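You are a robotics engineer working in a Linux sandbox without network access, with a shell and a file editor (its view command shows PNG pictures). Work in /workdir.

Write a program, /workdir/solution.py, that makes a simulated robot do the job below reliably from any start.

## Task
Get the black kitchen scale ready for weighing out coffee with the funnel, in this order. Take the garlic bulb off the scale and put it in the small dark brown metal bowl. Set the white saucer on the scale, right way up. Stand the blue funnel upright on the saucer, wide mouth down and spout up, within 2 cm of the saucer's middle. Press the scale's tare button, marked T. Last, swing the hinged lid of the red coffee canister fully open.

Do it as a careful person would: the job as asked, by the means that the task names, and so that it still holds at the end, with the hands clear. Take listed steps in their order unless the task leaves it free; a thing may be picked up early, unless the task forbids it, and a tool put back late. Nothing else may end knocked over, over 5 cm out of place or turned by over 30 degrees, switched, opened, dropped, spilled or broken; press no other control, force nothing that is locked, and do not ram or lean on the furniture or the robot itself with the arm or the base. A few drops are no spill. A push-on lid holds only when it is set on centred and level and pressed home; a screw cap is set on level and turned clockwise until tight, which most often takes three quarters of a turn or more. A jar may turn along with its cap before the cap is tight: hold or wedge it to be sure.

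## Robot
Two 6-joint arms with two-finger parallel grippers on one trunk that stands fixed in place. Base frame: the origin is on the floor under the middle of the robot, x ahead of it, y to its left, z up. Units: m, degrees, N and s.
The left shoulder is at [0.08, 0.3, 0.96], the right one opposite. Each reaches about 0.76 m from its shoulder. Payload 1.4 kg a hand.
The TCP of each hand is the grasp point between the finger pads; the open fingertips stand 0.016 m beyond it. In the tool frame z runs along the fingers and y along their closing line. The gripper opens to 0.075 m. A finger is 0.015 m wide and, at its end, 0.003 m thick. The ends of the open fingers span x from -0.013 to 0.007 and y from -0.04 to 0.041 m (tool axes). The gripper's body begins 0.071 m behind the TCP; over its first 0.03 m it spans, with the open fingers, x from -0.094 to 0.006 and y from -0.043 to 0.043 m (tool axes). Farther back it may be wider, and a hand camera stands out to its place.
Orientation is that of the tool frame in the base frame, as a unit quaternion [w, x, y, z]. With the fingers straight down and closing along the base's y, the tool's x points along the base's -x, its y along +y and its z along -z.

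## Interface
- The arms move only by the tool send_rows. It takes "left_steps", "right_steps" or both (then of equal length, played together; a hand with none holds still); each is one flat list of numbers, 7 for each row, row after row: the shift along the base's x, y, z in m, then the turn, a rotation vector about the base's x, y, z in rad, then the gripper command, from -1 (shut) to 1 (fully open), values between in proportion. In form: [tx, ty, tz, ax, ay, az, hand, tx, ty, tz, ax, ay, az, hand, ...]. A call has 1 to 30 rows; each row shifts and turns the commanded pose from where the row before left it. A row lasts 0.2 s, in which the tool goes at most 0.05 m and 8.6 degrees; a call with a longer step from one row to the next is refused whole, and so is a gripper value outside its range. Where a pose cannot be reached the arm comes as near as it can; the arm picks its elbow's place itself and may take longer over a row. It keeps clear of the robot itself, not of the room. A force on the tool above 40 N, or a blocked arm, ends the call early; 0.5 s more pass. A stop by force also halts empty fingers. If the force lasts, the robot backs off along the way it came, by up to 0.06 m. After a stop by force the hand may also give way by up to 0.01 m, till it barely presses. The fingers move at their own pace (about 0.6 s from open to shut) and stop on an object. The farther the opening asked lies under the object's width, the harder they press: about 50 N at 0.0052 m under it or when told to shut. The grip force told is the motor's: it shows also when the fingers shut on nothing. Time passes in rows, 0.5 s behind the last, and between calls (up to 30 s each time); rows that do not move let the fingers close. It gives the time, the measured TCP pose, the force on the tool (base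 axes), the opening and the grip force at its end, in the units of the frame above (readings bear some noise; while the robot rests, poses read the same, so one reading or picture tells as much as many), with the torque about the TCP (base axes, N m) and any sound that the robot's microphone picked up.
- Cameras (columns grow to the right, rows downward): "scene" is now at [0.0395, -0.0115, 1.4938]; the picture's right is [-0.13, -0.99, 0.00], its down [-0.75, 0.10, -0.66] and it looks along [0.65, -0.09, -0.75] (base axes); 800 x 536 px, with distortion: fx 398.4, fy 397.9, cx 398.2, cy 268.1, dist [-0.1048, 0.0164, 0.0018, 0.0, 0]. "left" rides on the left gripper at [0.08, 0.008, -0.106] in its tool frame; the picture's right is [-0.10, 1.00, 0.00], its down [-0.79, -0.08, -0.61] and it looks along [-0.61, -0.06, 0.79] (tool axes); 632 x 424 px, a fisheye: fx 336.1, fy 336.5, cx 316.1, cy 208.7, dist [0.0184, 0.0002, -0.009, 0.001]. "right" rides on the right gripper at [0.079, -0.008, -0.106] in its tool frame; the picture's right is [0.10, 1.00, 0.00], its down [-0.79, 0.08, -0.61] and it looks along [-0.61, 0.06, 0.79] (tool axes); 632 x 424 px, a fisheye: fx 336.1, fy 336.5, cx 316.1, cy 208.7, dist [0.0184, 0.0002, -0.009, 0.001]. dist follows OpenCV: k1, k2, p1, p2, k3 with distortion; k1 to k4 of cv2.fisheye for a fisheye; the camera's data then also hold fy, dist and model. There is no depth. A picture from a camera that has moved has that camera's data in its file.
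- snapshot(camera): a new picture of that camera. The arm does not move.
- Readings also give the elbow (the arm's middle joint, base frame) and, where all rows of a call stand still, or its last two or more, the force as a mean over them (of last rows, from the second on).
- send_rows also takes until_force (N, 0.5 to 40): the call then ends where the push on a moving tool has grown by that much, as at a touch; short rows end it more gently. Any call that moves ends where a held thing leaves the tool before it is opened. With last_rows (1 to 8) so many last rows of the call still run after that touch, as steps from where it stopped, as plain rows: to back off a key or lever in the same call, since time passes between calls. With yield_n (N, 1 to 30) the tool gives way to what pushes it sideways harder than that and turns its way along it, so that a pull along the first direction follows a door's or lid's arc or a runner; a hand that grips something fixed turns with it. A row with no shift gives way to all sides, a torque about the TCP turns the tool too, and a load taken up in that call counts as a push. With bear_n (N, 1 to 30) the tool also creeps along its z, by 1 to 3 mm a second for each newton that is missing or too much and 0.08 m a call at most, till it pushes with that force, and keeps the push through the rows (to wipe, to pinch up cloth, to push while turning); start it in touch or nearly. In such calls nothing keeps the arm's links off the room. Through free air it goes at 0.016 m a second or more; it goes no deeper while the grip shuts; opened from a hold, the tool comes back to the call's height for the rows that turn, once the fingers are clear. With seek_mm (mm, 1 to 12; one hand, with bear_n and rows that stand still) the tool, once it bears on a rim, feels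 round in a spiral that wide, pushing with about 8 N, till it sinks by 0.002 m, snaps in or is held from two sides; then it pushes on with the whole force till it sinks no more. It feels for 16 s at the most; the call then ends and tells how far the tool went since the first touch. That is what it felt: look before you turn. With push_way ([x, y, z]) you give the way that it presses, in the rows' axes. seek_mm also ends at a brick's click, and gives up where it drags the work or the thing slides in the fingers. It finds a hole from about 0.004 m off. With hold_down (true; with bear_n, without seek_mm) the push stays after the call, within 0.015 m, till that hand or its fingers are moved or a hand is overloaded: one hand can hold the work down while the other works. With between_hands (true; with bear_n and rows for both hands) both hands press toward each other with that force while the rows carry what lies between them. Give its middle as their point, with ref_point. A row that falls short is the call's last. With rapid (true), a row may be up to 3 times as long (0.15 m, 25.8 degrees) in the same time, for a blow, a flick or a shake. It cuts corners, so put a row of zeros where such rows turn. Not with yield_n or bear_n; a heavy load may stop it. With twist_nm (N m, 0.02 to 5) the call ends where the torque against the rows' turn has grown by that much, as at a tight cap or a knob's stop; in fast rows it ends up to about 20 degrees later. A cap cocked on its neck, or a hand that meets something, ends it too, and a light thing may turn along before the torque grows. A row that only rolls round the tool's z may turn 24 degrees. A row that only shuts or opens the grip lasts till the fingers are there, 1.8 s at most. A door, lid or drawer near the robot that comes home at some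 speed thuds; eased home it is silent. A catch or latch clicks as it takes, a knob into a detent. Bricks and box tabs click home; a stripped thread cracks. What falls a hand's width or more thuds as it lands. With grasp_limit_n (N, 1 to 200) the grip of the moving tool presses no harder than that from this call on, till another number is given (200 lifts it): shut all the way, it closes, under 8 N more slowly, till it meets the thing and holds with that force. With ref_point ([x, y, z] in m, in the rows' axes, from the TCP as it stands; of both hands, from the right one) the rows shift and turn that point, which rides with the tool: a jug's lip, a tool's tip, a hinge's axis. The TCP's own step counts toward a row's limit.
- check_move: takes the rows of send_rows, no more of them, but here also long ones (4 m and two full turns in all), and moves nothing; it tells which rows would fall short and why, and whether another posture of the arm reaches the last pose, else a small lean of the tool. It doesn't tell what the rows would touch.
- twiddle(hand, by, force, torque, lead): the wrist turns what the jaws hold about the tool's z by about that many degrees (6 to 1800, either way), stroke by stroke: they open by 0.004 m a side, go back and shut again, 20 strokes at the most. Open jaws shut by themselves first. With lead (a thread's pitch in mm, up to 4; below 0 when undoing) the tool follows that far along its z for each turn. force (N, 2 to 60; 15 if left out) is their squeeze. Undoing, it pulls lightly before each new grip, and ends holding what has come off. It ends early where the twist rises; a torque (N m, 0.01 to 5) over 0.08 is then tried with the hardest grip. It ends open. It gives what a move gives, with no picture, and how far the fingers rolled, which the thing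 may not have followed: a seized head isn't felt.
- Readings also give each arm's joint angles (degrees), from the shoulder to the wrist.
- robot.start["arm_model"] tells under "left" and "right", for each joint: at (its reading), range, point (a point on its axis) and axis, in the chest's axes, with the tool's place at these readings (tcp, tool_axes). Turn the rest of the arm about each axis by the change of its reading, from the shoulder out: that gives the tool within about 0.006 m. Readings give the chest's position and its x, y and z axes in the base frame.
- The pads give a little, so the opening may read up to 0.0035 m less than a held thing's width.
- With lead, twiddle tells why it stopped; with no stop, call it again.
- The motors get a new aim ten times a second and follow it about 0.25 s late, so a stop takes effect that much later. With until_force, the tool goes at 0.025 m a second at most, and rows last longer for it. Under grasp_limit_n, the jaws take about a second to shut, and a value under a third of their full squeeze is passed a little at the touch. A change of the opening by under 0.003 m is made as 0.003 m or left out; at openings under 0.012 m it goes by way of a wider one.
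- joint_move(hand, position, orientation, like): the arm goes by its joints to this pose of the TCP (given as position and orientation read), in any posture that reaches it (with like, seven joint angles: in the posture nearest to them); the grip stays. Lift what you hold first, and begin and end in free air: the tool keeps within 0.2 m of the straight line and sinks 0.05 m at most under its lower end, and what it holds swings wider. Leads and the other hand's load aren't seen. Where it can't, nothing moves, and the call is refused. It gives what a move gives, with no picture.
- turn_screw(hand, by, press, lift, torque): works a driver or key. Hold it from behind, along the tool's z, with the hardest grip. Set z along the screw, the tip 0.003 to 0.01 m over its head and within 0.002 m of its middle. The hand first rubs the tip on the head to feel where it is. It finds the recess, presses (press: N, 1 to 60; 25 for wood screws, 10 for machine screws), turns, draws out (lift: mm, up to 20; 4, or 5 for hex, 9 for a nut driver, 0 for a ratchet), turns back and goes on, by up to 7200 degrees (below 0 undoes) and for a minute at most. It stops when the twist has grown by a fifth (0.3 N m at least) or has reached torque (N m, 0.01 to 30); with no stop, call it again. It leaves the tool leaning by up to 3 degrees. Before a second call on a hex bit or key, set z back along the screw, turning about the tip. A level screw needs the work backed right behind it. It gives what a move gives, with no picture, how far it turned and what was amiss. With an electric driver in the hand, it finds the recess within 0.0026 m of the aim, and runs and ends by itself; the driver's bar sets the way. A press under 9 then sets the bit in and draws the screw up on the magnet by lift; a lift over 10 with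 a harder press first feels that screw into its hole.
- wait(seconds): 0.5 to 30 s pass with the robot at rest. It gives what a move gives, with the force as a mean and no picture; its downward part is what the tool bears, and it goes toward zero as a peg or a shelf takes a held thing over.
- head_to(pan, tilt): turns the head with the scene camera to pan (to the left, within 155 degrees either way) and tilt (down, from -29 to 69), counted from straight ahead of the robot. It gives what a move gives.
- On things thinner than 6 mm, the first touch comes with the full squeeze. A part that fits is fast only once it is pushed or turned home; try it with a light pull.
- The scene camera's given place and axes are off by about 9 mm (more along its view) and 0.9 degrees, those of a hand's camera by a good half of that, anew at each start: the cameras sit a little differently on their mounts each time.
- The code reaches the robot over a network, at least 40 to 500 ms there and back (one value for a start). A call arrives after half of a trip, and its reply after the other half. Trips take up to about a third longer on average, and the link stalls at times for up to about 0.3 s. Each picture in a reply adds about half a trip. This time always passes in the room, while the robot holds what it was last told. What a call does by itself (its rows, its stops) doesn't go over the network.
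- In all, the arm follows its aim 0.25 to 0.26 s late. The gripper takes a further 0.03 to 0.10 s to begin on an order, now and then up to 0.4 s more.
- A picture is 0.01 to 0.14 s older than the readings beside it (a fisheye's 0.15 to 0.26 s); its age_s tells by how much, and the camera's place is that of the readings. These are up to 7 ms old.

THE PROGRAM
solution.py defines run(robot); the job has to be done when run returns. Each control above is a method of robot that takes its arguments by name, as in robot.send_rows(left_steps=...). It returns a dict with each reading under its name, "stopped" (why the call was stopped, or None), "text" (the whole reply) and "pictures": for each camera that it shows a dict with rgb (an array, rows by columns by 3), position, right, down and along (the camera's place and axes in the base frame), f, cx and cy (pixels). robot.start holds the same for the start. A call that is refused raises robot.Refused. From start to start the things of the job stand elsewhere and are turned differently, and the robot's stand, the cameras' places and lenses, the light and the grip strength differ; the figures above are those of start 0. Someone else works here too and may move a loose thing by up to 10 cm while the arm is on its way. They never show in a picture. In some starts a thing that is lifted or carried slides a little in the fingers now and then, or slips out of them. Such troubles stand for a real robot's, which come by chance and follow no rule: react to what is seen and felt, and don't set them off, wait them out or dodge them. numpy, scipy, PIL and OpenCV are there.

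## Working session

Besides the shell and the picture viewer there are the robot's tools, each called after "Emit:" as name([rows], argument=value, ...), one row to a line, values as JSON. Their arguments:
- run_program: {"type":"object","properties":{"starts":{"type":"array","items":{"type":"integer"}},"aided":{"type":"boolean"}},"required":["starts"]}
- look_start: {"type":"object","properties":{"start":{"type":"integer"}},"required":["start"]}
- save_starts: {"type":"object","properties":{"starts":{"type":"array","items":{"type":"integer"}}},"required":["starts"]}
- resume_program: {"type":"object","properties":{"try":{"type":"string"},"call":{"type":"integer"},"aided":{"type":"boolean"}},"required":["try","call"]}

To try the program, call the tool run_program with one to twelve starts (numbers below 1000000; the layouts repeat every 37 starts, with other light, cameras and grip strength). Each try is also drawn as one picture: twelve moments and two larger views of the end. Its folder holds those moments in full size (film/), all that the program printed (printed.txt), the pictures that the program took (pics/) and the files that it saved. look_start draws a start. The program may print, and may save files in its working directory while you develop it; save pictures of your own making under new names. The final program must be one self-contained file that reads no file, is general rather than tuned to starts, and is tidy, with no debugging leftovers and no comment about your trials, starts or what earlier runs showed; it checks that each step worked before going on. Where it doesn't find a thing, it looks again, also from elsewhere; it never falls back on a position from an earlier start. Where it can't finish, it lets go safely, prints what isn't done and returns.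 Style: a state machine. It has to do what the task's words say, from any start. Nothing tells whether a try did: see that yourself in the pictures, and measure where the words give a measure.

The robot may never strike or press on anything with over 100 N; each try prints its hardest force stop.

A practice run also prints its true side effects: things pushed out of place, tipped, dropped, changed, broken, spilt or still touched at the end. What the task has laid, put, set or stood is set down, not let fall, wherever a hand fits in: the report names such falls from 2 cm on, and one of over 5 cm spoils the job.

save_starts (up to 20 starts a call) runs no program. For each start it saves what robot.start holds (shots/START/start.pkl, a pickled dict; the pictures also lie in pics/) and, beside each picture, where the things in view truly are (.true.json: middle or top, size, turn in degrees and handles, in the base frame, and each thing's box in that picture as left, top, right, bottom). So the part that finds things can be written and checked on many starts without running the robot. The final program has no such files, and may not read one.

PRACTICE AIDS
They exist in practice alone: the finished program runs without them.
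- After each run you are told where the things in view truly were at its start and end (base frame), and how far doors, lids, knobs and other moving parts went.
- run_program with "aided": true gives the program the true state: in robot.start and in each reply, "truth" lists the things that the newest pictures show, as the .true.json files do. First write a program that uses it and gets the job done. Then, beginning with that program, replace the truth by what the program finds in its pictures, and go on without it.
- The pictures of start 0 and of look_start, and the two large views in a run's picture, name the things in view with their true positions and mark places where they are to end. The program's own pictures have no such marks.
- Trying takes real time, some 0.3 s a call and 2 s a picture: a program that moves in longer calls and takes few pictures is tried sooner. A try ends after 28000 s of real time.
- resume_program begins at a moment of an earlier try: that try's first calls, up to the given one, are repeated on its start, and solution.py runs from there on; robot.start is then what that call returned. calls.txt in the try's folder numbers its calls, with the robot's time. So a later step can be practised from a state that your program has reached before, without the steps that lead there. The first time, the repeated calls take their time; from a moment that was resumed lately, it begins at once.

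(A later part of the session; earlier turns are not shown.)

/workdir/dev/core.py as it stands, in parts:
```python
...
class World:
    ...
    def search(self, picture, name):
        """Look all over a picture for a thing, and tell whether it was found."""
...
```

```bash
cd /workdir && cat src/p1_geometry.py src/p2_camera.py
```

```text
"""Get a kitchen scale ready for weighing out coffee with a funnel.

Every picture is compared with shape models of the things and of the fingers. One Kalman
filter turns the edges found into the things' poses and into the errors of the arms and
cameras. The arms are steered by these corrected poses, and a state machine takes the steps
in order, checks each in a new picture and repeats what did not hold.
"""
import collections
import contextlib
import functools
import itertools

import cv2
import numpy as np
from scipy.ndimage import map_coordinates
from scipy.spatial import ConvexHull
from scipy.spatial.transform import Rotation

SIDES = ("left", "right")
THINGS = ("canister", "scale", "saucer", "funnel", "bowl", "garlic")
UP = np.array([0.0, 0.0, 1.0])
DEG = np.pi / 180

# Measures in metres. A thing's own origin is the middle of its foot.
COUNTER = 0.90
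WORK_AREA = ((0.25, 0.90), (-0.50, 0.50))
SCALE_SIZE = (0.2205, 0.17, 0.018)
PAN = np.array([0.018, 0.0, 0.018])
DISPLAY = np.array([-0.085, -0.001, 0.018])
DISPLAY_SIZE = (0.025, 0.061)
TARE = np.array([-0.086, -0.055, 0.021])
HINGE = np.array([0.042, 0.0, 0.087])
LID_OPEN = 105 * DEG
LABEL_HALF_WIDTH = 43 * DEG
SAUCER_RADIUS = 0.07
SAUCER_WELL = 0.017
FOOT_RADII = {"scale": 0.08, "canister": 0.04, "funnel": 0.055, "saucer": 0.038, "bowl": 0.025,
              "garlic": 0.008}
YAW_DOUBTS = {"scale": 5, "canister": 12}
FULL_OPENING = 0.075
FINGERTIP = np.array([0.002, 0.0, 0.016])
UPPER_TIP = np.array([-0.0046, 0.0, 0.016])
LOWER_TIP = np.array([0.0067, 0.0, 0.016])


# ---------------------------------------------------------------- geometry

def unit(v):
    return v / (np.linalg.norm(v, axis=-1, keepdims=True) + 1e-12)


def turn(vector):
    return cv2.Rodrigues(np.asarray(vector, float))[0]


def turn_vector(matrix):
    return Rotation.from_matrix(matrix).as_rotvec()


def attitude(heading, tilt, roll=0.0):
    """Tool axes for fingers that lean by `tilt` from straight down toward `heading`."""
    down = np.diag([-1.0, 1.0, -1.0])
    return turn(heading * UP) @ turn([0, -tilt, 0]) @ down @ turn(roll * UP)


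def heading_of(R):
    return np.arctan2(R[1, 2], R[0, 2])


def tilt_of(R):
    return np.arccos(np.clip(-R[2, 2], -1, 1))


def roll_of(R):
    return np.arctan2(R[2, 1], -R[2, 0])


def level(direction):
    return unit(direction * [1, 1, 0])


def apart(a, b):
    """The distance of two points as seen from above."""
    return np.linalg.norm((a - b)[..., :2], axis=-1)


class Pose:
    """A rigid placement. J, if given, is its shift and turn per unit of the filter's state."""

    def __init__(self, p=(0, 0, 0), R=np.eye(3), J=None):
        self.p, self.R, self.J = np.array(p, float), R, J

    def __call__(self, points):
        return np.asarray(points) @ self.R.T + self.p

    def local(self, points):
        return (np.asarray(points) - self.p) @ self.R

    def __matmul__(self, other):
        p, J = self(other.p), None
        if self.J is not None:
            J = self.J.copy()
            J[:3] += np.cross(J[3:].T, p - self.p).T
        return Pose(p, self.R @ other.R, J)

    def inverse(self):
        return Pose(-self.p @ self.R, self.R.T)

    def shifted(self, shift):
        return Pose(self.p + shift, self.R)

    def step_to(self, other):
        return np.r_[other.p - self.p, turn_vector(other.R @ self.R.T)]

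    def stepped(self, step):
        return Pose(self.p + step[:3], turn(step[3:]) @ self.R)

    def lean(self):
        return np.arccos(np.clip(self.R[2, 2], -1, 1))

    def yaw(self):
        return np.arctan2(self.R[1, 0], self.R[0, 0])


def circle(radius, z, x=0.0, n=48):
    a = np.arange(n) * 2 * np.pi / n
    return np.c_[x + radius * np.cos(a), radius * np.sin(a), np.full(n, z)]


def lathe(*profile, x=0.0):
    return np.vstack([circle(radius, z, x) for radius, z in profile])


def box(xs, ys, zs):
    return np.array(list(itertools.product(xs, ys, zs)), float)


def slab(length, width, corner, zs):
    ring = circle(corner, 0.0, n=24) @ turn(7.5 * DEG * UP).T
    ring[:, :2] += np.sign(ring[:, :2]) * [length / 2 - corner, width / 2 - corner]
    return np.vstack([ring + z * UP for z in zs])


# ---------------------------------------------------------------- shape models

class Solid:
    """A convex part. With a cue, its silhouette is looked for; it always hides and obstructs."""

    def __init__(self, points, cue=None, rough=0.0003, edge_where=None):
        self.points, self.cue, self.rough, self.edge_where = points, cue, rough, edge_where
        self.hull = ConvexHull(points)
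        self.planes = np.unique(self.hull.equations.round(6), axis=0)
        self.middle = points.mean(0)
        self.radius = np.linalg.norm(points - self.middle, axis=1).max()

    def skin(self):
        """Points all over the surface, about a centimetre apart, corners included."""
        corners = self.points[self.hull.simplices]
        edges = [corners + share * (np.roll(corners, 1, 1) - corners)
                 for share in np.linspace(0.1, 0.9, 9)]
        points = np.vstack([self.points, np.reshape(edges, (-1, 3))])
        cells = np.rint(points / [0.01, 0.01, 0.008])
        return points[np.unique(cells, axis=0, return_index=True)[1]]

    def outline(self, eye, step):
        """Silhouette points from `eye`, about `step` radians apart, with tangent and outward."""
        ahead = unit(self.middle - eye)
        side = unit(np.cross(ahead, [0.011, 0.023, 1.0]))
        rays = self.points - eye
        depth = np.maximum(rays @ ahead, 1e-3)
        flat = np.c_[rays @ side, rays @ np.cross(ahead, side)] / depth[:, None]
        loop = cv2.convexHull((1000 * flat).astype(np.float32), returnPoints=False).ravel()
        loop = np.r_[loop, loop[0]]
        run = np.r_[0, np.cumsum(np.linalg.norm(np.diff(flat[loop], axis=0), axis=1))]
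        at = np.arange(0, run[-1], max(step, run[-1] / 90))
        i = np.clip(np.searchsorted(run, at, "right") - 1, 0, len(loop) - 2)
        share = (at - run[i]) / np.maximum(run[i + 1] - run[i], 1e-9)
        chord = self.points[loop[i + 1]] - self.points[loop[i]]
        points = self.points[loop[i]] + chord * share[:, None]
        outward = unit(np.cross(chord, points - eye))
        outward *= np.sign(np.sum(outward * (points - self.middle), 1))[:, None]
        keep = slice(None) if self.edge_where is None else self.edge_where(points)
        return points[keep], unit(chord)[keep], outward[keep]

    def gap(self, points):
        """The least distance of the points from the surface, below zero inside."""
        near = points[np.linalg.norm(points - self.middle, axis=1) < self.radius + 0.07]
        return (near @ self.planes[:, :3].T + self.planes[:, 3]).max(1).min(initial=0.07)

    def entry(self, eye, points, grow):
        """Share of the way from `eye` to each point at which the ray enters; inf if it misses."""
        rate = (points - eye) @ self.planes[:, :3].T
        start = self.planes[:, :3] @ eye + self.planes[:, 3] - grow
        t = -start / np.where(abs(rate) < 1e-12, 1e-12, rate)
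        enter = np.where(rate < 0, t, 0.0).max(1)
        leave = np.where(rate >= 0, t, np.inf).min(1)
        return np.where(enter < leave, enter, np.inf)


class Marking:
    """A line or a border on a surface, seen only from the side that it faces."""

    def __init__(self, points, outward, facing, cue, rough=0.0003, grazing=0.2):
        self.points, self.cue, self.rough, self.grazing = points, cue, rough, grazing
        self.outward = np.broadcast_to(outward, points.shape)
        self.facing = np.broadcast_to(facing, points.shape)

    def outline(self, eye, step):
        keep = np.sum(self.facing * unit(eye - self.points), 1) > self.grazing
        return self.points[keep], np.cross(self.facing, self.outward)[keep], self.outward[keep]


def display_border():
    points, outward = [], []
    for axis, sign in itertools.product((0, 1), (-1, 1)):
        out, along = sign * np.eye(3)[axis], np.eye(3)[1 - axis]
        for share in np.linspace(-0.42, 0.42, 10 - 4 * axis):
            points.append(DISPLAY + out * DISPLAY_SIZE[axis] / 2
                          + along * share * DISPLAY_SIZE[1 - axis])
            outward.append(out)
    return Marking(np.array(points), np.array(outward), UP, "bright")


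def saucer_rings():
    """The saucer's edge and the blue line inside it."""
    radial, slope = circle(1.0, 0.0, n=72), 20 * DEG
    return [Marking(circle(0.0701, 0.021, n=72), radial, UP, "pale", rough=0.001, grazing=0.08),
            Marking(circle(0.0642, 0.0212, n=72), radial * np.cos(slope) + UP * np.sin(slope),
                    UP * np.cos(slope) - radial * np.sin(slope), "line", grazing=0.3)]


def finger(sign):
    """One finger, from the middle of its pad, in the tool's axes."""
    def part(corners, **more):
        return Solid(np.array(corners) * [1, sign, 1], **more)

    tip = [(x, y, 0.016) for x in (0.0067, -0.0046) for y in (0, 0.0029)]
    pad = [(0.0043, 0, 0), (0.0043, 0.0073, 0), (-0.0183, 0, 0)]
    waist = [(0.0085, 0, -0.03), (0.0085, 0.0126, -0.03), (-0.0468, 0.0022, -0.03)]
    root = [(x, y, z) for x in (0.009, -0.094) for y in (0.002, 0.023) for z in (-0.062, -0.07)]
    return [part(tip + pad, cue="dark", edge_where=lambda p: p[:, 2] > 0.0005),
            part(pad + waist, cue="dark", edge_where=lambda p: abs(p[:, 2] + 0.013) < 0.0125),
            part(waist + root + [(-0.05, 0.016, -0.035)])]


SHAPES = {
    "scale": [Solid(slab(*SCALE_SIZE[:2], 0.022, (0.0135, 0.018)), "dark",
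                    edge_where=lambda p: p[:, 2] > 0.0178),
              Solid(slab(0.20, 0.15, 0.02, (0.0, 0.0135))), display_border()],
    "canister": [Solid(lathe((0.0395, 0.0015), (0.0395, 0.085)), "red")],
    "lid": [Solid(lathe((0.0412, -0.002), (0.0412, 0.0068), x=-HINGE[0]), "red"),
            Solid(box((-0.098, -0.08), (-0.012, 0.012), (-0.001, 0.003)))],
    "funnel": [Solid(lathe((0.0555, 0.0), (0.0555, 0.0072), (0.0083, 0.0725)), "blue"),
               Solid(lathe((0.0083, 0.0725), (0.0057, 0.125)), "blue")],
    "saucer": [Solid(lathe((0.038, 0.0), (0.07, 0.019))), *saucer_rings()],
    "bowl": [Solid(lathe((0.0256, 0.0), (0.0419, 0.027), (0.0489, 0.06)), "dark", rough=0.0012,
                   edge_where=lambda p: p[:, 2] > 0.012)],
    "garlic": [Solid(lathe((0.017, 0.0), (0.022, 0.008), (0.018, 0.025), (0.008, 0.033)),
                     "cream", rough=0.003)],
}
WHOLE = {"lid": "canister"}
LEAST_FIT = {"garlic": 0.4}
COLOURS = {
    "scale": lambda red, green, blue: abs(red - blue) < 25,
    "funnel": lambda red, green, blue: blue > 1.25 * red + 4,
    "bowl": lambda red, green, blue: red < 85 and blue < 0.88 * red,
    "garlic": lambda red, green, blue: red > 80 and 0.75 * red < blue < 0.96 * red,
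}
BOWL_MOUTH = Marking(np.vstack([circle(0.005 * k, 0.06, n=6 * k) for k in range(1, 9)]),
                     np.eye(3)[0], UP, "bright", grazing=0.4)
DISPLAY_LINE = Marking(box(np.linspace(-0.003, 0.006, 4), np.linspace(-0.025, 0.025, 21), [0])
                       + DISPLAY, np.eye(3)[0], UP, "bright", grazing=0.4)
LABEL_BAND = Marking(np.vstack([circle(0.04, z, n=180) for z in (0.047, 0.056, 0.065)]),
                     UP, np.tile(circle(1.0, 0.0, n=180), (3, 1)), "bright", grazing=0.3)
FINGERS = {1: finger(1), -1: finger(-1)}
PALM = [Solid(box((-0.094, 0.006), (-0.043, 0.043), (-0.085, -0.071))),
        Solid(lathe((0.033, -0.19), (0.033, -0.085), x=-0.044))]
CAMERA_CASE = [Solid(box((-0.013, 0.013), (-0.013, 0.013), (-0.027, 0.0)))]
CAMERA_STALK = [Solid(box((-0.01, 0.08), (-0.014, 0.014), (-0.132, -0.112)))]


# ---------------------------------------------------------------- pictures

def camera_pose(data):
    u, _, v = np.linalg.svd(np.array([data["right"], data["down"], data["along"]], float).T)
    return Pose(data["position"], u @ v)


class Picture:
    """One picture with its lens and with the camera's pose as the robot tells it."""

    def __init__(self, camera, data):
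        self.camera, self.told = camera, camera_pose(data)
        self.focal = np.array([data["f"], data.get("fy", data["f"])], float)
        self.centre = np.array([data["cx"], data["cy"]], float)
        self.dist = np.array(data.get("dist", np.zeros(5)), float)
        self.fisheye = data.get("model") == "fisheye"
        self.rgb = self.balanced(np.asarray(data["rgb"], np.float32)[..., :3])
        self.size = np.array(self.rgb.shape[1::-1])
        red, green, blue = cv2.split(cv2.GaussianBlur(self.rgb, (0, 0), 0.7))
        self.cues = {"red": 2 * (red - np.maximum(green, blue) - abs(green - blue)),
                     "blue": blue - 1.35 * red, "bright": green, "dark": -red,
                     "line": 2 * red - blue, "pale": blue + np.clip(blue - red, -10, 100),
                     "cream": 0.6 * green + 2 * np.clip(red - blue, -15, 20)}

    @staticmethod
    def balanced(rgb):
        """Take the colour cast out: most of a kitchen is grey."""
        sample = rgb[::4, ::4].reshape(-1, 3)
        high, low = sample.max(1), sample.min(1)
        grey = sample[(low > 50) & (high < 245) & (high < 1.35 * low)]
        if len(grey) < 200:
            return rgb
        return rgb / np.median(grey / grey.mean(1, keepdims=True), axis=0).astype(np.float32)

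    def pixels(self, local):
        """Where points, given in the camera's axes, show."""
        k = self.dist
        if self.fisheye:
            off = np.hypot(local[..., 0], local[..., 1]) + 1e-12
            angle = np.arctan2(off, local[..., 2])
            bent = angle * np.polyval([*k[3::-1], 1], np.minimum(angle, 1.4) ** 2)
            flat = local[..., :2] * (bent / off)[..., None]
        else:
            x, y = np.moveaxis(local[..., :2] / np.maximum(local[..., 2:], 1e-3), -1, 0)
            r2 = np.minimum(x * x + y * y, 2.5)
            gain = np.polyval([k[4], k[1], k[0], 1], r2)
            flat = np.stack([x * gain + 2 * k[2] * x * y + k[3] * (r2 + 2 * x * x),
                             y * gain + 2 * k[3] * x * y + k[2] * (r2 + 2 * y * y)], -1)
        return flat * self.focal + self.centre

    def ray(self, pixel):
        """The direction, in the camera's axes, that shows at a pixel."""
        ray = UP.copy()
        for _ in range(40):
            ray[:2] += (pixel - self.pixels(ray)) / self.focal
        return unit(ray)

    def inside(self, pixels, margin=3):
        return np.all((pixels > margin) & (pixels < self.size - 1 - margin), -1)

    def sample(self, cue, pixels):
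        return map_coordinates(self.cues[cue], [pixels[..., 1], pixels[..., 0]],
                               order=1, mode="nearest")

    def find_edges(self, cue, pixels, normals, reach):
        """How far out along each normal the best edge lies, and whether there is one."""
        steps = np.arange(-reach - 2.5, reach + 2.6, 0.5)
        line = pixels[:, None] + normals[:, None] * steps[:, None]
        side = (normals[:, ::-1] * [-1, 1])[:, None]
        profile = sum(self.sample(cue, line + k * side) for k in (-1, 0, 1)) / 3
        if cue == "line":
            flank = np.minimum(profile[:, :-8], profile[:, 8:])
            score = 2 * (0.5 * flank + 0.25 * (profile[:, :-8] + profile[:, 8:]) - profile[:, 4:-4])
        else:
            score = profile[:, 2:-6] - profile[:, 6:-2]
        steps = steps[4:-4]
        best = np.argmax(score * (1 - 0.4 * (steps / (reach + 0.5)) ** 2), 1)
        found = (best > 0) & (best < len(steps) - 1)
        best = np.clip(best, 1, len(steps) - 2)
        before, peak, after = (score[np.arange(len(best)), best + k] for k in (-1, 0, 1))
        fine = 0.5 * (before - after) / np.minimum(before - 2 * peak + after, -1e-6)
        return steps[best] + 0.5 * np.clip(fine, -1, 1), found & (peak > 13)

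    def colours(self, pixels):
        x, y = np.clip(np.rint(pixels).astype(int), 0, self.size - 1).T
        return self.rgb[y, x]

    def has_colour(self, name, pixels):
        """Whether these pixels, on the whole, have the colour of the named thing."""
        if name not in COLOURS or not len(pixels):
            return True
        return COLOURS[name](*np.median(self.colours(pixels), axis=0))

    def best_shift(self, traces, reach):
        """The shift in the picture at which outlines fit best, and the share that fits there."""
        grid = np.arange(-reach, reach + 1, 2)
        shifts = np.array(list(itertools.product(grid, grid)))

        def shade(cue, pixels):
            at = np.clip(np.rint(pixels).astype(int) + shifts[:, None], 0, self.size - 1)
            return self.cues[cue][at[..., 1], at[..., 0]]

        fits = []
        for trace in traces:
            cue, at, out = trace.part.cue, trace.pixels, trace.normals
            inner, outer = shade(cue, at - 3.5 * out), shade(cue, at + 3.5 * out)
            if cue == "line":
                line = np.min([shade(cue, at + k * out) for k in (-1, 0, 1)], axis=0)
                fits.append(np.clip((inner - line) / 35, 0, 1)
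                            * (abs(shade(cue, at - 7 * out) - inner) < 12))
            else:
                fits.append(np.clip((inner - outer) / 55, -0.5, 1))
        fit = np.hstack(fits).mean(1)
        return shifts[np.argmax(fit)], fit.max()


class Trace:
    """The part of one outline that a picture should show."""

    def __init__(self, name, part, pose, picture, camera, blockers):
        self.name, self.part = name, part
        eye = pose.local(camera.p)
        local, tangent, outward = part.outline(eye, 3 / picture.focal[0])
        points = pose(local)
        keep = picture.inside(picture.pixels(camera.local(points)))
        for owner, solid, place in blockers:
            if solid is part or not keep.any():
                continue
            own = owner == name
            entry = solid.entry(place.local(camera.p), place.local(points[keep]),
                                0.0004 if own else 0.002)
            if own and solid.cue == part.cue:
                keep[keep] = np.isinf(entry)
            elif not own:
                keep[keep] = entry > 1 - 0.012 / np.linalg.norm(points[keep] - camera.p, axis=1)
        self.local, points = local[keep], points[keep]
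        self.pixels = picture.pixels(camera.local(points))
        slopes = np.stack([picture.pixels(camera.local(points + 1e-5 * axis)) - self.pixels
                           for axis in np.eye(3)], -1) / 1e-5
        along = np.einsum("nij,nj->ni", slopes, tangent[keep] @ pose.R.T)
        out = np.einsum("nij,nj->ni", slopes, outward[keep] @ pose.R.T)
        self.normals = unit(along[:, ::-1] * [-1, 1])
        self.normals *= np.sign(np.sum(self.normals * out, 1))[:, None]
        push = np.einsum("ni,nij->nj", self.normals, slopes)
        self.sigma = np.hypot(0.4, part.rough * np.linalg.norm(push, axis=1))
        self.rows = sum(sign * np.c_[push, np.cross(points - frame.p, push)] @ frame.J
                        for sign, frame in ((1, pose), (-1, camera)))

    def doubt(self, covariance):
        """How far, in pixels, the outline may lie from where it is expected."""
        return np.sqrt(np.sum((self.rows @ covariance) * self.rows, 1).max())


def traces_of(name, parts, pose, picture, camera, blockers):
    traces = [Trace(name, part, pose, picture, camera, blockers) for part in parts if part.cue]
    return [trace for trace in traces if len(trace.pixels) > 1 and trace.sigma.mean() < 6]


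def blockers_among(bodies):
    return [(WHOLE.get(name, name), part, pose) for name, parts, pose in bodies
            for part in parts if isinstance(part, Solid)]
```

```bash
cd /workdir && cat src/p3_world.py; cat dev/devjob.py dev/sum.sh dev/sub.py
```

```text
# ---------------------------------------------------------------- arms

class Chain:
    """An arm's joints, from the robot's own model."""

    MOVING = [0, 1, 3, 4, 5, 6]

    def __init__(self, start, side):
        model = start["arm_model"][side]
        chest = Pose(start["chest position"], np.array(start["chest axes"], float).T)
        self.at = np.array(model["at"])[self.MOVING] * DEG
        self.limits = np.array(model["range"])[self.MOVING] * DEG
        self.points = chest(np.array(model["point"])[self.MOVING])
        self.axes = unit(np.array(model["axis"], float)[self.MOVING] @ chest.R.T)
        self.tool = chest @ Pose(model["tcp"], np.array(model["tool_axes"], float).T)
        knuckle = box(*[(-0.036, 0.036)] * 3)
        self.links = {i: Solid(np.vstack([self.points[i] + knuckle, self.points[i + 1] + knuckle]))
                      for i in (1, 2, 3)}

    def frames(self, angles):
        """How the link behind each joint has moved from the model's posture."""
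        frames = [Pose()]
        for point, axis, change in zip(self.points, self.axes, angles - self.at):
            R = turn(axis * change)
            frames.append(frames[-1] @ Pose(point - R @ point, R))
        return frames[1:]

    def forward(self, angles):
        """The tool's pose, the joints' places, and the tool's twist per turn of each joint."""
        frames = self.frames(angles)
        points = np.array([frame(point) for frame, point in zip(frames, self.points)])
        axes = np.array([frame.R @ axis for frame, axis in zip(frames, self.axes)])
        tool = frames[-1] @ self.tool
        return tool, points, np.vstack([np.cross(axes, tool.p - points).T, axes.T])

    def solve(self, goal, angles):
        """Joint angles for a pose, searched from the given ones, and the distance left."""
        weight = np.array([1, 1, 1, 0.2, 0.2, 0.2])
        low, high = self.limits[:, 0] + 2 * DEG, self.limits[:, 1] - 2 * DEG
        low[2] = STRAIGHTEST_ELBOW
        for _ in range(25):
            tool, _, jacobian = self.forward(angles)
            miss = tool.step_to(goal) * weight
            if np.linalg.norm(miss) < 3e-4:
                break
            jacobian = jacobian * weight[:, None]
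            change = jacobian.T @ np.linalg.solve(jacobian @ jacobian.T + 5e-5 * np.eye(6), miss)
            angles = np.clip(angles + change / max(1, abs(change).max() / 0.4), low, high)
        return angles, np.linalg.norm(miss)

    def error_modes(self, angles):
        """The tool's twist per unit of: joint offsets, sag, foot offset, hand offset, play."""
        tool, points, jacobian = self.forward(angles)
        masses = [(1, 1.4, points[1:3].mean(0)), (2, 1.0, points[2:4].mean(0)),
                  (4, 0.8, points[4]), (5, 0.7, (points[5] + tool.p) / 2)]
        load = [sum(jacobian[3:, j] @ np.cross(at - points[j], -9.8 * mass * UP)
                    for last, mass, at in masses if last >= j) for j in range(6)]
        foot = np.eye(6)
        foot[:3, 3:] = np.cross(np.eye(3), tool.p - points[0]).T
        return np.hstack([jacobian, jacobian * load, foot, np.kron(np.eye(2), tool.R), np.eye(6)])


def spread(shift, degrees):
    return np.r_[np.broadcast_to(shift, 3), np.broadcast_to(degrees, 3) * DEG]


STRAIGHTEST_ELBOW = 12 * DEG
ARM_SPREAD = np.r_[np.full(6, 2.5 * DEG), np.array([0, 0.15, 0.25, 0.6, 0.6, 0.6]) * DEG,
                   spread(0.012, 0.8), spread(0.002, 0.5)]
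PLAY_SPREAD = spread(0.0012, 0.25)


# ---------------------------------------------------------------- what is known

class World:
    """The filter: poses of the things, errors of the arms and of the cameras."""

    def __init__(self, start):
        self.chains = {side: Chain(start, side) for side in SIDES}
        sizes = {name: 6 for name in [*SHAPES, "scene camera"]}
        for side in SIDES:
            sizes.update({side: len(ARM_SPREAD), side + " play": 6, side + " camera": 6})
        ends = np.cumsum(list(sizes.values()))
        self.slots = {name: slice(end - n, end) for (name, n), end in zip(sizes.items(), ends)}
        self.x, self.P = np.zeros(ends[-1]), np.zeros((ends[-1], ends[-1]))
        self.forget("scene camera", spread([0.005, 0.005, 0.012], 0.6))
        for side in SIDES:
            self.forget(side, ARM_SPREAD)
            self.forget(side + " play", PLAY_SPREAD)
            self.forget(side + " camera", spread([0.003, 0.003, 0.007], 0.35))
        self.places = {}
        self.readings = start
        self.pictured_at = {side: self.angles(side) for side in SIDES}
        self.mounts = {side: self.told_tool(side).inverse() @ camera_pose(start["pictures"][side])
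                       for side in SIDES}

    def angles(self, side):
        return np.array(self.readings[side + "_joint angles"])[Chain.MOVING] * DEG

    def opening(self, side):
        return self.readings[side + "_grip_width"]

    def told_tool(self, side):
        w, x, y, z = self.readings[side + "_orientation"]
        return Pose(self.readings[side + "_position"], Rotation.from_quat([x, y, z, w]).as_matrix())

    def error_jacobian(self, side, angles):
        J = np.zeros((6, len(self.x)))
        both = np.r_[self.slots[side], self.slots[side + " play"]]
        J[:, both] = self.chains[side].error_modes(angles)
        return J

    def tool(self, side):
        """Where a tool truly is."""
        J = self.error_jacobian(side, self.angles(side))
        pose = self.told_tool(side).stepped(J @ self.x)
        return Pose(pose.p, pose.R, J)

    def command_for(self, side, goal, angles):
        """The pose to be read when the tool is truly at `goal`, its joints, and the miss."""
        for _ in range(2):
            told = goal.stepped(-self.error_jacobian(side, angles) @ self.x)
            before = angles
            angles, miss = self.chains[side].solve(told, angles)
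            if abs(angles - before).max() < 3 * DEG:
                break
        return told, angles, miss

    def forget(self, slot, sigma):
        s = self.slots[slot]
        self.x[s], self.P[s, :], self.P[:, s] = 0, 0, 0
        self.loosen(slot, sigma)

    def loosen(self, slot, sigma):
        s = self.slots[slot]
        self.P[s, s] += np.diag(np.square(sigma))

    def put(self, name, pose, sigma, parent=None):
        """Take a thing to be at a pose: in the room, in a hand or on another thing."""
        self.places[name] = (parent, pose)
        self.forget(name, sigma)

    def drop(self, name):
        self.places.pop(name, None)

    def corrected(self, parent, rest, slot):
        s = self.slots[slot]
        pose = parent @ rest.stepped(self.x[s])
        pose.J = np.zeros((6, len(self.x))) if pose.J is None else pose.J
        pose.J[:, s] += np.kron(np.eye(2), parent.R)
        return pose

    def pose(self, name):
        parent, rest = self.places[name]
        frame = self.tool(parent) if parent in SIDES else self.pose(parent) if parent else Pose()
        return self.corrected(frame, rest, name)

    def held_by(self, side):
        return next((name for name, (parent, _) in self.places.items() if parent == side), None)

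    def camera(self, picture):
        told, side = picture.told, picture.camera
        if side in SIDES:
            told = self.tool(side) @ (self.told_tool(side).inverse() @ told)
        return self.corrected(told, Pose(), side + " camera")

    def hand(self, side, opening):
        """A hand's bodies: (name, parts, pose in the tool's axes)."""
        camera = self.mounts[side] @ Pose().stepped(self.x[self.slots[side + " camera"]])
        fingers = [(f"{side} finger {sign}", parts, Pose([0, sign * opening / 2, 0]))
                   for sign, parts in FINGERS.items()]
        return fingers + [(side, PALM, Pose()), (side + " camera", CAMERA_STALK, Pose()),
                          (side + " camera", CAMERA_CASE, camera)]

    def bodies(self, picture):
        """All that may show in a picture: (name, parts, pose)."""
        found = [(name, SHAPES[name], self.pose(name)) for name in self.places]
        for side in SIDES:
            tool, chain = self.tool(side), self.chains[side]
            found += [(name, parts, tool @ pose)
                      for name, parts, pose in self.hand(side, self.opening(side))
                      if name != picture.camera + " camera"]
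            if side != picture.camera:
                frames = chain.frames(self.angles(side))
                found += [(side, [link], frames[i]) for i, link in chain.links.items()]
        return found

    def traces(self, picture, names):
        camera, bodies = self.camera(picture), self.bodies(picture)
        blockers = blockers_among(bodies)
        return {name: traces_of(WHOLE.get(name, name), parts, pose, picture, camera, blockers)
                for name, parts, pose in bodies if name in names}

    def trace(self, picture, name, marking):
        return Trace(name, marking, self.pose(name), picture, self.camera(picture),
                     blockers_among(self.bodies(picture)))

    def colours(self, picture, name, marking):
        """The colours at the points of a marking on a thing, or None if some are hidden."""
        pixels = self.trace(picture, name, marking).pixels
        return picture.colours(pixels) if len(pixels) == len(marking.points) else None

    def find_label(self, picture):
        """Refine the round canister's turn by its white label, which lies under the tab."""
        trace = self.trace(picture, "canister", LABEL_BAND)
        if len(trace.pixels) < 30:
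            return
        red, green, _ = picture.colours(trace.pixels).T
        votes = 1.0 * (green > 0.65 * np.maximum(red, np.percentile(red, 70))) - (green < 0.5 * red)
        turns = np.arange(-180, 180, 0.5) * DEG
        bearings = np.arctan2(-trace.local[:, 1], -trace.local[:, 0])
        score = (np.cos(bearings - turns[:, None]) > np.cos(LABEL_HALF_WIDTH)) @ votes
        if score.max() < 45:
            return
        row, s = np.zeros(len(self.x)), self.slots["canister"]
        row[s] = self.pose("canister").J[5, s]
        self.P += np.outer(row, row) * (0.7 * DEG) ** 2
        variance = row @ self.P @ row
        odds = np.exp(0.6 * (score - score.max())) * (np.exp(-turns ** 2 / (2 * variance)) + 1e-5)
        odds[abs(turns - turns[np.argmax(odds)]) > 30 * DEG] = 0
        mean = np.average(turns, weights=odds)
        gain = self.P @ row / variance
        self.x += gain * mean
        self.P += np.outer(gain, gain) * (np.average((turns - mean) ** 2, weights=odds) - variance)

    def fit(self, picture, names, shifts):
        """Refine the state by the edges of the named bodies. Gives, for those in view, the
        share of their edge points that fit and the number of these points."""
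        prior, P = self.x.copy(), self.P
        for round_, shrink in enumerate((1, 0.7, 0.45, 0.3, 0.15, 0.05, 0)):
            info, pull, shares = np.zeros_like(P), np.zeros_like(prior), {}
            for name, traces in self.traces(picture, names).items():
                fitting = []
                for trace in traces:
                    reach = max(min(2.5 * trace.doubt(self.P), 16 if shifts else 24) * shrink,
                                2.5, 2.5 * trace.sigma.mean())
                    shift = shifts.get(name, np.zeros(2)) * (round_ == 0)
                    off, found = picture.find_edges(trace.part.cue, trace.pixels + shift,
                                                    trace.normals, reach)
                    inner = trace.pixels + shift + trace.normals * (off[:, None] - 3.5)
                    found &= picture.has_colour(name, inner[found])
                    weight = found / (1 + (off / np.maximum(1.5 * trace.sigma, reach / 4)) ** 2)
                    weight /= (trace.sigma ** 2 + (reach / 8) ** 2) * max(1, len(off) / 12)
                    off = off + trace.normals @ shift
                    info += trace.rows.T @ (trace.rows * weight[:, None])
                    pull += trace.rows.T @ (weight * (off + trace.rows @ (self.x - prior)))
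                    fitting.extend(found & (abs(off) < np.maximum(1.5, 2.2 * trace.sigma)))
                if len(fitting) >= 10:
                    shares[name] = (np.mean(fitting), len(fitting))
            P = np.linalg.solve(np.eye(len(prior)) + self.P @ info, self.P)
            self.x = prior + P @ pull
        self.P = (P + P.T) / 2
        return shares

    def shifts(self, picture, names):
        """For the bodies whose place in the picture is vague: where they fit, the best first."""
        found = []
        for name, traces in self.traces(picture, names).items():
            doubt = max((trace.doubt(self.P) for trace in traces), default=0)
            if doubt > 6 and sum(len(trace.pixels) for trace in traces) >= 20:
                shift, fit = picture.best_shift(traces, int(min(3 * doubt, 70)))
                found.append((fit, name, shift))
        return {name: shift for fit, name, shift in sorted(found, reverse=True) if fit > 0.45}

    def check(self, picture, names):
        """Fit the bodies together, leaving out one after another those that are not there."""
        names, shifts = set(names), self.shifts(picture, names)
        before, verdict = (self.x.copy(), self.P), {}
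        while names:
            shares = self.fit(picture, names, shifts)
            failed = [name for name in shares if shares[name][0] < LEAST_FIT.get(name, 0.5)]
            if shares and not failed:
                return {**verdict, **dict.fromkeys(shares, True)}
            self.x, self.P = before[0].copy(), before[1]
            if not failed:
                break
            worst = min(failed, key=shares.get)
            names.remove(worst)
            if shares[worst][1] >= 18:
                verdict[worst] = False
        return verdict

    def renew_play(self):
        """The joints' play is a new one once an arm has moved."""
        for side in SIDES:
            angles, s = self.angles(side), self.slots[side + " play"]
            kept = np.exp(-abs(angles - self.pictured_at[side]).max() / (25 * DEG))
            self.pictured_at[side] = angles
            self.x[s] *= kept
            self.P[s, :] *= kept
            self.P[:, s] *= kept
            self.loosen(side + " play", PLAY_SPREAD * np.sqrt(1 - kept ** 2))

    def observe(self, picture, names=None):
        """Learn from a picture. Tells for each thing if it is there: True, False or None.

        While the camera's pose is vague, the clearest things are tried in turn as a first hold.
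        """
        names, side = set(self.places if names is None else names), picture.camera
        self.renew_play()
        if side in SIDES and self.opening(side) > 0.06 and not self.held_by(side):
            self.check(picture, {f"{side} finger {sign}" for sign in FINGERS})
        before, outcomes = (self.x, self.P), []
        for first in [{name} for name in self.shifts(picture, names)][:3] or [set()]:
            self.x, self.P = before[0].copy(), before[1].copy()
            verdict = {**self.check(picture, first), **self.check(picture, names - first)}
            outcomes.append((verdict, self.x, self.P))
            if all(verdict.values()):
                break
        verdict, self.x, self.P = max(outcomes, key=lambda outcome: sum(outcome[0].values()))
        if verdict.get("canister"):
            self.find_label(picture)
        return {name: verdict.get(name) for name in self.places}

    def lid_angle(self):
        return turn_vector(self.pose("canister").R.T @ self.pose("lid").R)[1]

    def put_lid(self, angle, degrees):
        pose = Pose(HINGE, turn([0, angle, 0]))
        self.put("lid", pose, spread(0, [0, degrees, 0]), "canister")

    def ground(self, name, foot):
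        """The heights of what lies under a thing's foot at this place."""
        points = foot + circle(FOOT_RADII[name], 0.0, n=12)
        heights = np.full(len(points), COUNTER)
        if name in ("garlic", "saucer", "funnel") and "scale" in self.places:
            local = self.pose("scale").local(points)
            heights[np.all(2 * abs(local[:, :2]) < SCALE_SIZE[:2], 1)] += PAN[2]
        if name == "funnel" and "saucer" in self.places:
            saucer = self.pose("saucer").p
            heights[apart(points, saucer) < SAUCER_RADIUS] = saucer[2] + SAUCER_WELL
        return heights

    def guesses(self, picture, name, R):
        """The lines of sight to a thing's middle along which its outline fits, best first."""
        camera, parts = self.camera(picture), SHAPES[name]
        still, found = np.zeros((6, len(self.x))), []
        for spot in itertools.product(*(np.arange(a, b + 0.01, 0.08) for a, b in WORK_AREA)):
            pose = Pose([*spot, COUNTER], R, still)
            own = [(name, part, pose) for part in parts if isinstance(part, Solid)]
            traces = traces_of(name, parts, pose, picture, camera, own)
            middle = camera.local(pose(parts[0].middle))
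            if sum(len(t.pixels) for t in traces) < 15 or middle[2] < 0.15:
                continue
            shift, fit = picture.best_shift(traces, int(0.05 * picture.focal[0] / middle[2]))
            found.append((fit, camera.R @ picture.ray(picture.pixels(middle) + shift)))
        found.sort(key=lambda guess: -guess[0])
        return [ray for i, (fit, ray) in enumerate(found) if fit > 0.5 and ray[2] < -0.1
                and all(np.linalg.norm(ray - better) > 0.025 for _, better in found[:i])]

    def search(self, picture, name):
        """Look all over a picture for a thing, and tell whether it was found."""
        eye, middle = self.camera(picture).p, SHAPES[name][0].middle
        former = self.places.get(name), self.x.copy(), self.P.copy()
        for yaw in (0, 16, -16) if name == "scale" else (0,):
            R = turn(yaw * DEG * UP)
            for ray in self.guesses(picture, name, R)[:6]:
                for height in COUNTER + np.array([PAN[2] + SAUCER_WELL, PAN[2], SAUCER_WELL, 0]):
                    foot = eye + ray * (height + middle[2] - eye[2]) / ray[2] - middle
                    under = self.ground(name, foot)
                    if under.max() > height - 0.003:
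                        break
                foot[2] = under.mean()
                flat = np.ptp(under) == 0 and (name != "funnel" or foot[2] < COUNTER + 0.001)
                rise, lean = (0.001, 0.3) if flat else (0.006, 0 if name == "garlic" else 6)
                sigma = spread([0.02, 0.02, rise], [lean, lean, YAW_DOUBTS.get(name, 0)])
                self.put(name, Pose(foot, R), sigma)
                if self.observe(picture, {name})[name]:
                    return True
        self.places[name], self.x, self.P = former
        if former[0] is None:
            del self.places[name]
        return False

    def search_lid(self, picture):
        """Try the lid at all its angles, and tell whether one of them fits."""
        former, fits = (self.places["lid"], self.x.copy(), self.P.copy()), {}
        for angle in np.linspace(0, LID_OPEN, 15):
            self.put_lid(angle, 0)
            traces = self.traces(picture, {"lid"})["lid"]
            if traces:
                fits[angle] = picture.best_shift(traces, 0)[1] * sum(len(t.pixels) for t in traces)
        for angle in sorted(fits, key=fits.get, reverse=True)[:2]:
            self.put_lid(*((angle, 5) if angle > 10 * DEG else (0.0, 0)))
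            if self.observe(picture, {"canister", "lid"})["lid"]:
                return True
        self.places["lid"], self.x, self.P = former
        return False
import core, pickle, time, traceback, sys, numpy as np
from core import *
from viz import overlay
np.set_printoptions(precision=1,suppress=True,linewidth=190)
N={'canister':'coffee canister','funnel':'funnel','scale':'kitchen scale','saucer':'saucer','bowl':'copper bowl','garlic':'garlic'}
KEEP=('errand','taken_at','canister_home','clicked')
def desc(p):
    z=p.R[:,2]; return '(%.0f %.0f %.0f)'%tuple(p.p*1000)+' h%.0f t%.0f r%.0f'%(np.arctan2(z[1],z[0])/DEG,np.arccos(-z[2])/DEG,np.arctan2(p.R[2,1],-p.R[2,0])/DEG)
class DevJob(Job):
    def __init__(s,robot):
        s.n=0; s.log=[('start',{},robot.start)]; s.truth={}; s.snaps={}; s.states={}; super().__init__(robot)
        w=s.world; ob=w.observe
        def observe(pic,names=None):
            v=ob(pic,names)
            if names is None: s.report(pic,v)
            return v
        w.observe=observe
        for fn in ('search','search_lid'):
            def wrap(fn=fn,f=getattr(w,fn)):
                def g(pic,*a):
                    t=time.process_time(); r=f(pic,*a); print(' #%d'%s.n,fn,*a,r,'%.1fs'%(time.process_time()-t),s.tell(a[0] if a else 'lid',r) if r else ''); s.snap(); return r
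                setattr(w,fn,g)
            wrap()
        def named(words,f):
            def g(): print('==',words,'gib',s.watch.garlic_in_bowl,'zero',s.watch.display_is_zero); return f()
            return g
        s.steps=[(a,b,named(a,c)) for a,b,c in s.steps]
        call=s.watch.call
        def devcall(control,**a):
            s.n+=1; r=call(control,**a); s.log.append((control,a,r))
            if r.get('truth'):
                t=r['truth']; t=t['things'] if isinstance(t,dict) else t
                s.truth={o['name']:o for o in t}
            if r['stopped']: print(' #%d STOPPED'%s.n,r['stopped'])
            if 'grasp_limit_n' in a: print(' #%d grip'%s.n,*[r[k] for k in r if 'grip' in k])
            if r.get('heard'): print(' #%d heard'%s.n,r['heard'])
            return r
        s.watch.call=devcall
        for a in s.arms.values():
            a.call=devcall
            def wrap(a=a,g=a.glide):
                def glide(*goals,**k):
                    try: return g(*goals,**k)
                    finally:
                        e=a.tool.step_to(goals[-1]); r=w.readings
                        print(' #%d t%.0f %s ->'%(s.n,r['clock'],a.side[0]),desc(goals[-1]),'via%d'%(len(goals)-1) if len(goals)>1 else '','err',(-e[:3]*1000).round(0),'%.1fdeg'%(np.linalg.norm(e[3:])/DEG),'lead',(a.lead()*1000).round(0),'w%.1f'%(1000*w.opening(a.side)))
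                a.glide=glide
            wrap()
    def tell(s,n,v):
        w=s.world; p=w.pose(n); out=' %s%s'%(n[:3],{True:'+',False:'X',None:'?'}[v])
        if n=='lid':
            t=s.truth.get('coffee canister lid')
            return out+'%.0f'%(w.lid_angle()/DEG)+('/%.0f'%t['now'] if t else '')
        t=s.truth.get(N[n])
        if t and v is not None:
            c=np.array(t['centre'][:2])
            if n=='funnel': c=c-0.01*np.array([np.cos(t['yaw']*DEG),np.sin(t['yaw']*DEG)])
            d=(p.p-np.r_[c,t['foot_top_z'][0]]-s.gauge())*1000; out+='(%.0f %.0f %.0f)'%tuple(d)
            if p.lean()>1.5*DEG or t['tilt']>1: out+='L%.0f/%.0f'%(p.lean()/DEG,t['tilt'])
            if n=='canister': out+='y%.0f/%.0f'%(p.yaw()/DEG,t['yaw']+90)
        return out
    def snap(s):
        w=s.world
        s.snaps[s.n]=(w.x.copy(),w.P.copy(),dict(w.places),{k:x for k,x in w.readings.items() if k not in('pictures','truth')})
        s.states[s.n]={k:getattr(s,k,None) for k in KEEP}; s.states[s.n].update(gib=s.watch.garlic_in_bowl,side=s.carrier and s.carrier.side)
    def report(s,pic,v):
        w=s.world
        print(' #%d look %s'%(s.n,pic.camera),''.join(s.tell(n,v.get(n)) for n in w.places if v.get(n) is not None),''.join('F' if x else 'x' for k,x in v.items() if 'finger' in k))
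        overlay(w,pic,'o%03d.png'%s.n); s.snap()
    def gauge(s):
        if 'kitchen scale' in s.truth: s.sc=s.truth['kitchen scale']['centre']
        if 'scale' not in s.world.places or not hasattr(s,'sc'): return 0
        return (s.world.pose('scale').p-s.sc)*[1,1,0]
    def save(s):
        pickle.dump((s.log,s.snaps),open('log.pkl','wb')); pickle.dump(s.states,open('states.pkl','wb'))
def resumed(robot,run,n):
    import glob,os
    d=glob.glob('/workdir/runs/'+run+'*')[0]
    log,snaps=pickle.load(open(d+'/log.pkl','rb'))
    class Rb:
        start=log[0][2]
        def __getattr__(s,k): return getattr(robot,k)
    j=DevJob(Rb()); w=j.world; m=max(k for k in snaps if k<=n)
    x,P,pl,r=snaps[m]; w.x,w.P,w.places=x.copy(),P.copy(),dict(pl)
    for c,a,r in log[1:n+1]: w.readings={**w.readings,**r}
    j.n=n; j.log=log[:n+1]; j.snaps={k:v for k,v in snaps.items() if k<=n}
    if os.path.exists(d+'/states.pkl'):
        j.states={k:v for k,v in pickle.load(open(d+'/states.pkl','rb')).items() if k<=n}
        for k,v in j.states[m].items(): setattr(j,k,v)
        j.watch.garlic_in_bowl=j.gib; j.carrier=j.arms.get(j.side)
    for a in j.arms.values(): a.commanded=w.told_tool(a.side); a.opening=min(w.opening(a.side),.075)
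    return j
def play(make):
    sys.stdout=open('debug.txt','w'); j=make()
    try: j.run()
    except Exception: traceback.print_exc(file=sys.stdout)
    print('END',j.n,w_clock(j)); j.save(); sys.stdout.flush()
def w_clock(j): return j.world.readings['clock']
def can(j):
    c=j.truth.get('coffee canister',{}); l=j.truth.get('coffee canister lid',{})
    return 'can',c.get('centre'),c.get('yaw'),c.get('tilt'),'lid',l.get('now')
# sum.sh RUNPREFIX : setbacks and steps
for d in /workdir/runs/$1*; do echo "--- $(basename $d)"; grep -E "^==|Setback|STOPPED|Traceback|Error|Not done|ready|^END|heard" $d/debug.txt | sed 's/gib.*//; s/the //g; s/; commanded pose.*//' | tr '\n' '|' | cut -c1-${2:-900}; echo; done
def sub(p,pairs):
    p='/workdir/src/'+p; s=open(p).read()
    for a,b in pairs:
        assert s.count(a)==1,(p,a,s.count(a))
        s=s.replace(a,b)
    open(p,'w').write(s)
```

```bash
cd /workdir/dev && cat rp.py | head -40; cat > t45.py <<'E'
import glob,pickle,re,numpy as np,os
for d in sorted(glob.glob('/workdir/runs/02[5-9]*')+glob.glob('/workdir/runs/03*')):
    if not os.path.exists(d+'/log.pkl'): continue
    log,snaps=pickle.load(open(d+'/log.pkl','rb'))
    for n,(c,a,r) in enumerate(log):
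        if n and 'out of reach' in r.get('text',''):
            k=[k for k in a if k.endswith('steps')][0]
            rows=np.array(a[k]).reshape(-1,7)
            side=k.split('_')[0]
            p0=np.array(next(l[2] for l in log[n-1::-1] if side+'_position' in l[2])[side+'_position']); p1=np.array(r[side+'_position'])
            print(os.path.basename(d),n,side,len(rows),'asked',(rows[:,:3].sum(0)*1000).round(0),'did',((p1-p0)*1000).round(0),[l for l in r['text'].split('\n') if 'out of reach' in l][0][:230], r[side+'_joint angles'])
E
python3 t45.py
```

```text
import pickle,glob,sys,copy
from core import *
from viz import *
np.set_printoptions(precision=2,suppress=True,linewidth=170)
class Run:
    def __init__(s,run):
        s.dir=glob.glob('/workdir/runs/'+run+'*')[0]; s.log,s.snaps=pickle.load(open(s.dir+'/log.pkl','rb'))
    def pic(s,n):
        c,a,r=s.log[n]; return Picture(a['camera'],r['pictures'][a['camera']])
    def at(s,n):
        w=World(s.log[0][2]); x,P,pl,r=s.snaps[n]; w.x,w.P,w.places,w.readings=x.copy(),P.copy(),dict(pl),r
        w.pictured_at={k:w.angles(k) for k in SIDES}
        return w,s.pic(n)
def detail(w,pic,name):
    for t in w.traces(pic,{name})[name]:
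        off,found=pic.find_edges(t.part.cue,t.pixels,t.normals,5)
        print(' ',t.part.cue,len(off),'sig',t.sigma.mean().round(2),' '.join('%.1f'%o if f else '-' for o,f in zip(off[::2],found[::2])))
025_start43 145 right 2 asked [0. 0. 0.] did [ 1. -1.  2.] right hand out of reach, approached as far as the arm can: row 1 (row 1: the arm can't take that pose from this posture; short by 0.0 m and 4.0 degrees) [29.9, 45.5, 0.0, 38.6, 40.3, 89.8, 2.1]
026_start1 33 right 4 asked [ 1. -1. 30.] did [-4. -2. -2.] right hand out of reach, approached as far as the arm can: row 2 (row 2: the arm is stretched; short by 0.006 m and 0.0 degrees) [26.1, 67.6, 0.0, 18.4, 51.3, 93.8, 2.0]
031_start125 66 right 9 asked [-1.  2. 71.] did [ 0.  1. 34.] right hand out of reach, approached as far as the arm can: row 4 (row 4: the arm can't take that pose from this posture; short by 0.007 m and 0.0 degrees) [9.3, 59.2, 0.0, 17.1, 81.1, 88.4, -1.1]
031_start125 248 right 6 asked [ -2.  -1. -42.] did [-0. -1. -5.] right hand out of reach, approached as far as the arm can: row 1 (row 1: the arm would meet the robot's body; short by 0.004 m and 0.0 degrees) [0.6, -35.0, 0.0, 134.6, 60.1, 90.0, -0.8]
031_start30 62 right 8 asked [-0. -1. 61.] did [-2. -1. 69.] right hand out of reach, approached as far as the arm can: row 7 (row 7: joint 4 at its end (1 is at the shoulder); short by 0.004 m and 0.0 degrees) [16.2, 53.4, 0.0, 17.7, 85.3, 88.5, 1.3]
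```

```bash
cd /workdir/dev && python3 - <<'E'
import glob,re,numpy as np
rows=[]
for d in sorted(glob.glob('/workdir/runs/02[5-9]*')+glob.glob('/workdir/runs/03*')):
    for l in open(d+'/debug.txt'):
        m=re.search(r'via\d.*err \[([^\]]*)\] ([\d.]+)deg',l)
        if m:
            e=np.array(m.group(1).split(),float); rows.append((np.linalg.norm(e),float(m.group(2)),d[-14:],l.strip()[:120]))
rows.sort(reverse=True)
print(len(rows))
for r in rows[:25]: print('%.0f'%r[0],*r[1:])
E
```

```text
1089
337 37.7 uns/026_start9 #35 t52 r -> (494 -310 1005) h-1 t22 r0 via1 err [ 75. 326. -40.] 37.7deg lead [0. 0. 0.] w0.0
296 32.2 ns/028_start32 #141 t216 r -> (575 -312 1028) h-1 t50 r0 via2 err [-28. 292.  41.] 32.2deg lead [0. 0. 0.] w17.1
204 14.3 uns/026_start4 #145 t205 r -> (601 55 1052) h33 t61 r0 via2 err [  28. -202.   -6.] 14.3deg lead [0. 0. 0.] w0.0
162 18.1 uns/026_start1 #38 t68 r -> (504 -322 1005) h-3 t22 r0 via1 err [ 95. 131.  -7.] 18.1deg lead [0. 0. 0.] w0.0
158 14.4 uns/026_start5 #35 t59 r -> (445 -244 1004) h8 t22 r0 via1 err [ 79. 135. -19.] 14.4deg lead [0. 0. 0.] w0.0
141 8.8 ns/031_start30 #90 t126 l -> (550 34 957) h-33 t57 r89 via1 err [-76. 117.  22.] 8.8deg lead [0. 0. 0.] w0.0
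141 10.5 ns/027_start27 #113 t185 l -> (554 33 956) h-33 t59 r88 via1 err [-79. 117.   4.] 10.5deg lead [0. 0. 0.] w3.2
138 15.5 uns/026_start6 #31 t64 r -> (459 -251 1007) h7 t22 r0 via1 err [ 57. 125.  -8.] 15.5deg lead [0. 0. 0.] w0.0
134 8.7 uns/026_start6 #156 t284 l -> (544 43 957) h-33 t58 r89 via1 err [-65. 112.  35.] 8.7deg lead [0. 0. 0.] w0.0
131 12.1 uns/026_start9 #187 t259 r -> (596 -8 1052) h29 t56 r0 via1 err [  39. -125.   -5.] 12.1deg lead [0. 0. 0.] w0.0
129 12.2 uns/026_start6 #234 t424 r -> (589 7 1048) h30 t52 r0 via1 err [  20. -127.    3.] 12.2deg lead [0. 0. 0.] w0.0
121 9.1 s/031_start109 #103 t147 l -> (541 82 957) h-29 t60 r87 via1 err [-43. 108.  35.] 9.1deg lead [0. 0. 0.] w0.0
91 3.7 uns/026_start9 #116 t163 l -> (549 30 957) h-33 t58 r85 via1 err [-59.  66.  22.] 3.7deg lead [0. 0. 0.] w0.0
86 7.2 uns/028_start4 #82 t112 l -> (550 86 958) h-28 t57 r90 via1 err [-29.  69.  42.] 7.2deg lead [0. 0. 0.] w0.0
73 21.3 ns/027_start16 #182 t268 l -> (426 175 959) h-29 t58 r0 via1 err [72. 12.  7.] 21.3deg lead [0. 0. 0.] w22.0
48 0.9 s/031_start125 #208 t407 r -> (230 -300 1050) h0 t22 r0 via1 err [ -2.  -3. -48.] 0.9deg lead [ 2.  3. 47.] w0.0
48 0.6 s/031_start125 #240 t481 r -> (230 -300 1050) h0 t22 r0 via1 err [ -2.   0. -48.] 0.6deg lead [ 2. -0. 47.] w0.0
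46 0.6 s/031_start125 #224 t444 r -> (230 -300 1050) h0 t22 r0 via1 err [ -1.  -2. -46.] 0.6deg lead [ 1.  2. 46.] w0.0
46 0.7 s/031_start125 #192 t370 r -> (230 -300 1050) h0 t22 r0 via1 err [ -0.  -2. -46.] 0.7deg lead [ 1.  2. 46.] w0.0
45 0.5 s/031_start125 #160 t295 r -> (230 -300 1050) h0 t22 r0 via1 err [ -1.  -4. -45.] 0.5deg lead [ 2.  4. 45.] w0.0
45 0.3 s/031_start125 #113 t188 r -> (230 -300 1050) h0 t22 r0 via1 err [ -2.  -1. -45.] 0.3deg lead [ 2.  1. 45.] w74.6
45 0.7 s/031_start125 #144 t259 r -> (230 -300 1050) h0 t22 r0 via1 err [ -0.  -1. -45.] 0.7deg lead [ 1.  1. 45.] w0.0
44 0.6 s/031_start125 #166 t312 r -> (580 -148 1029) h5 t65 r0 via1 err [ -4.  -5. -44.] 0.6deg lead [ 5.  5. 44.] w49.6
44 0.6 s/031_start125 #118 t203 r -> (581 -149 1029) h5 t65 r0 via1 err [ -4.  -2. -44.] 0.6deg lead [ 4.  2. 44.] w49.6
44 0.5 s/031_start125 #176 t332 r -> (230 -300 1050) h0 t22 r0 via1 err [ -1.  -2. -44.] 0.5deg lead [ 1.  2. 44.] w0.0
```

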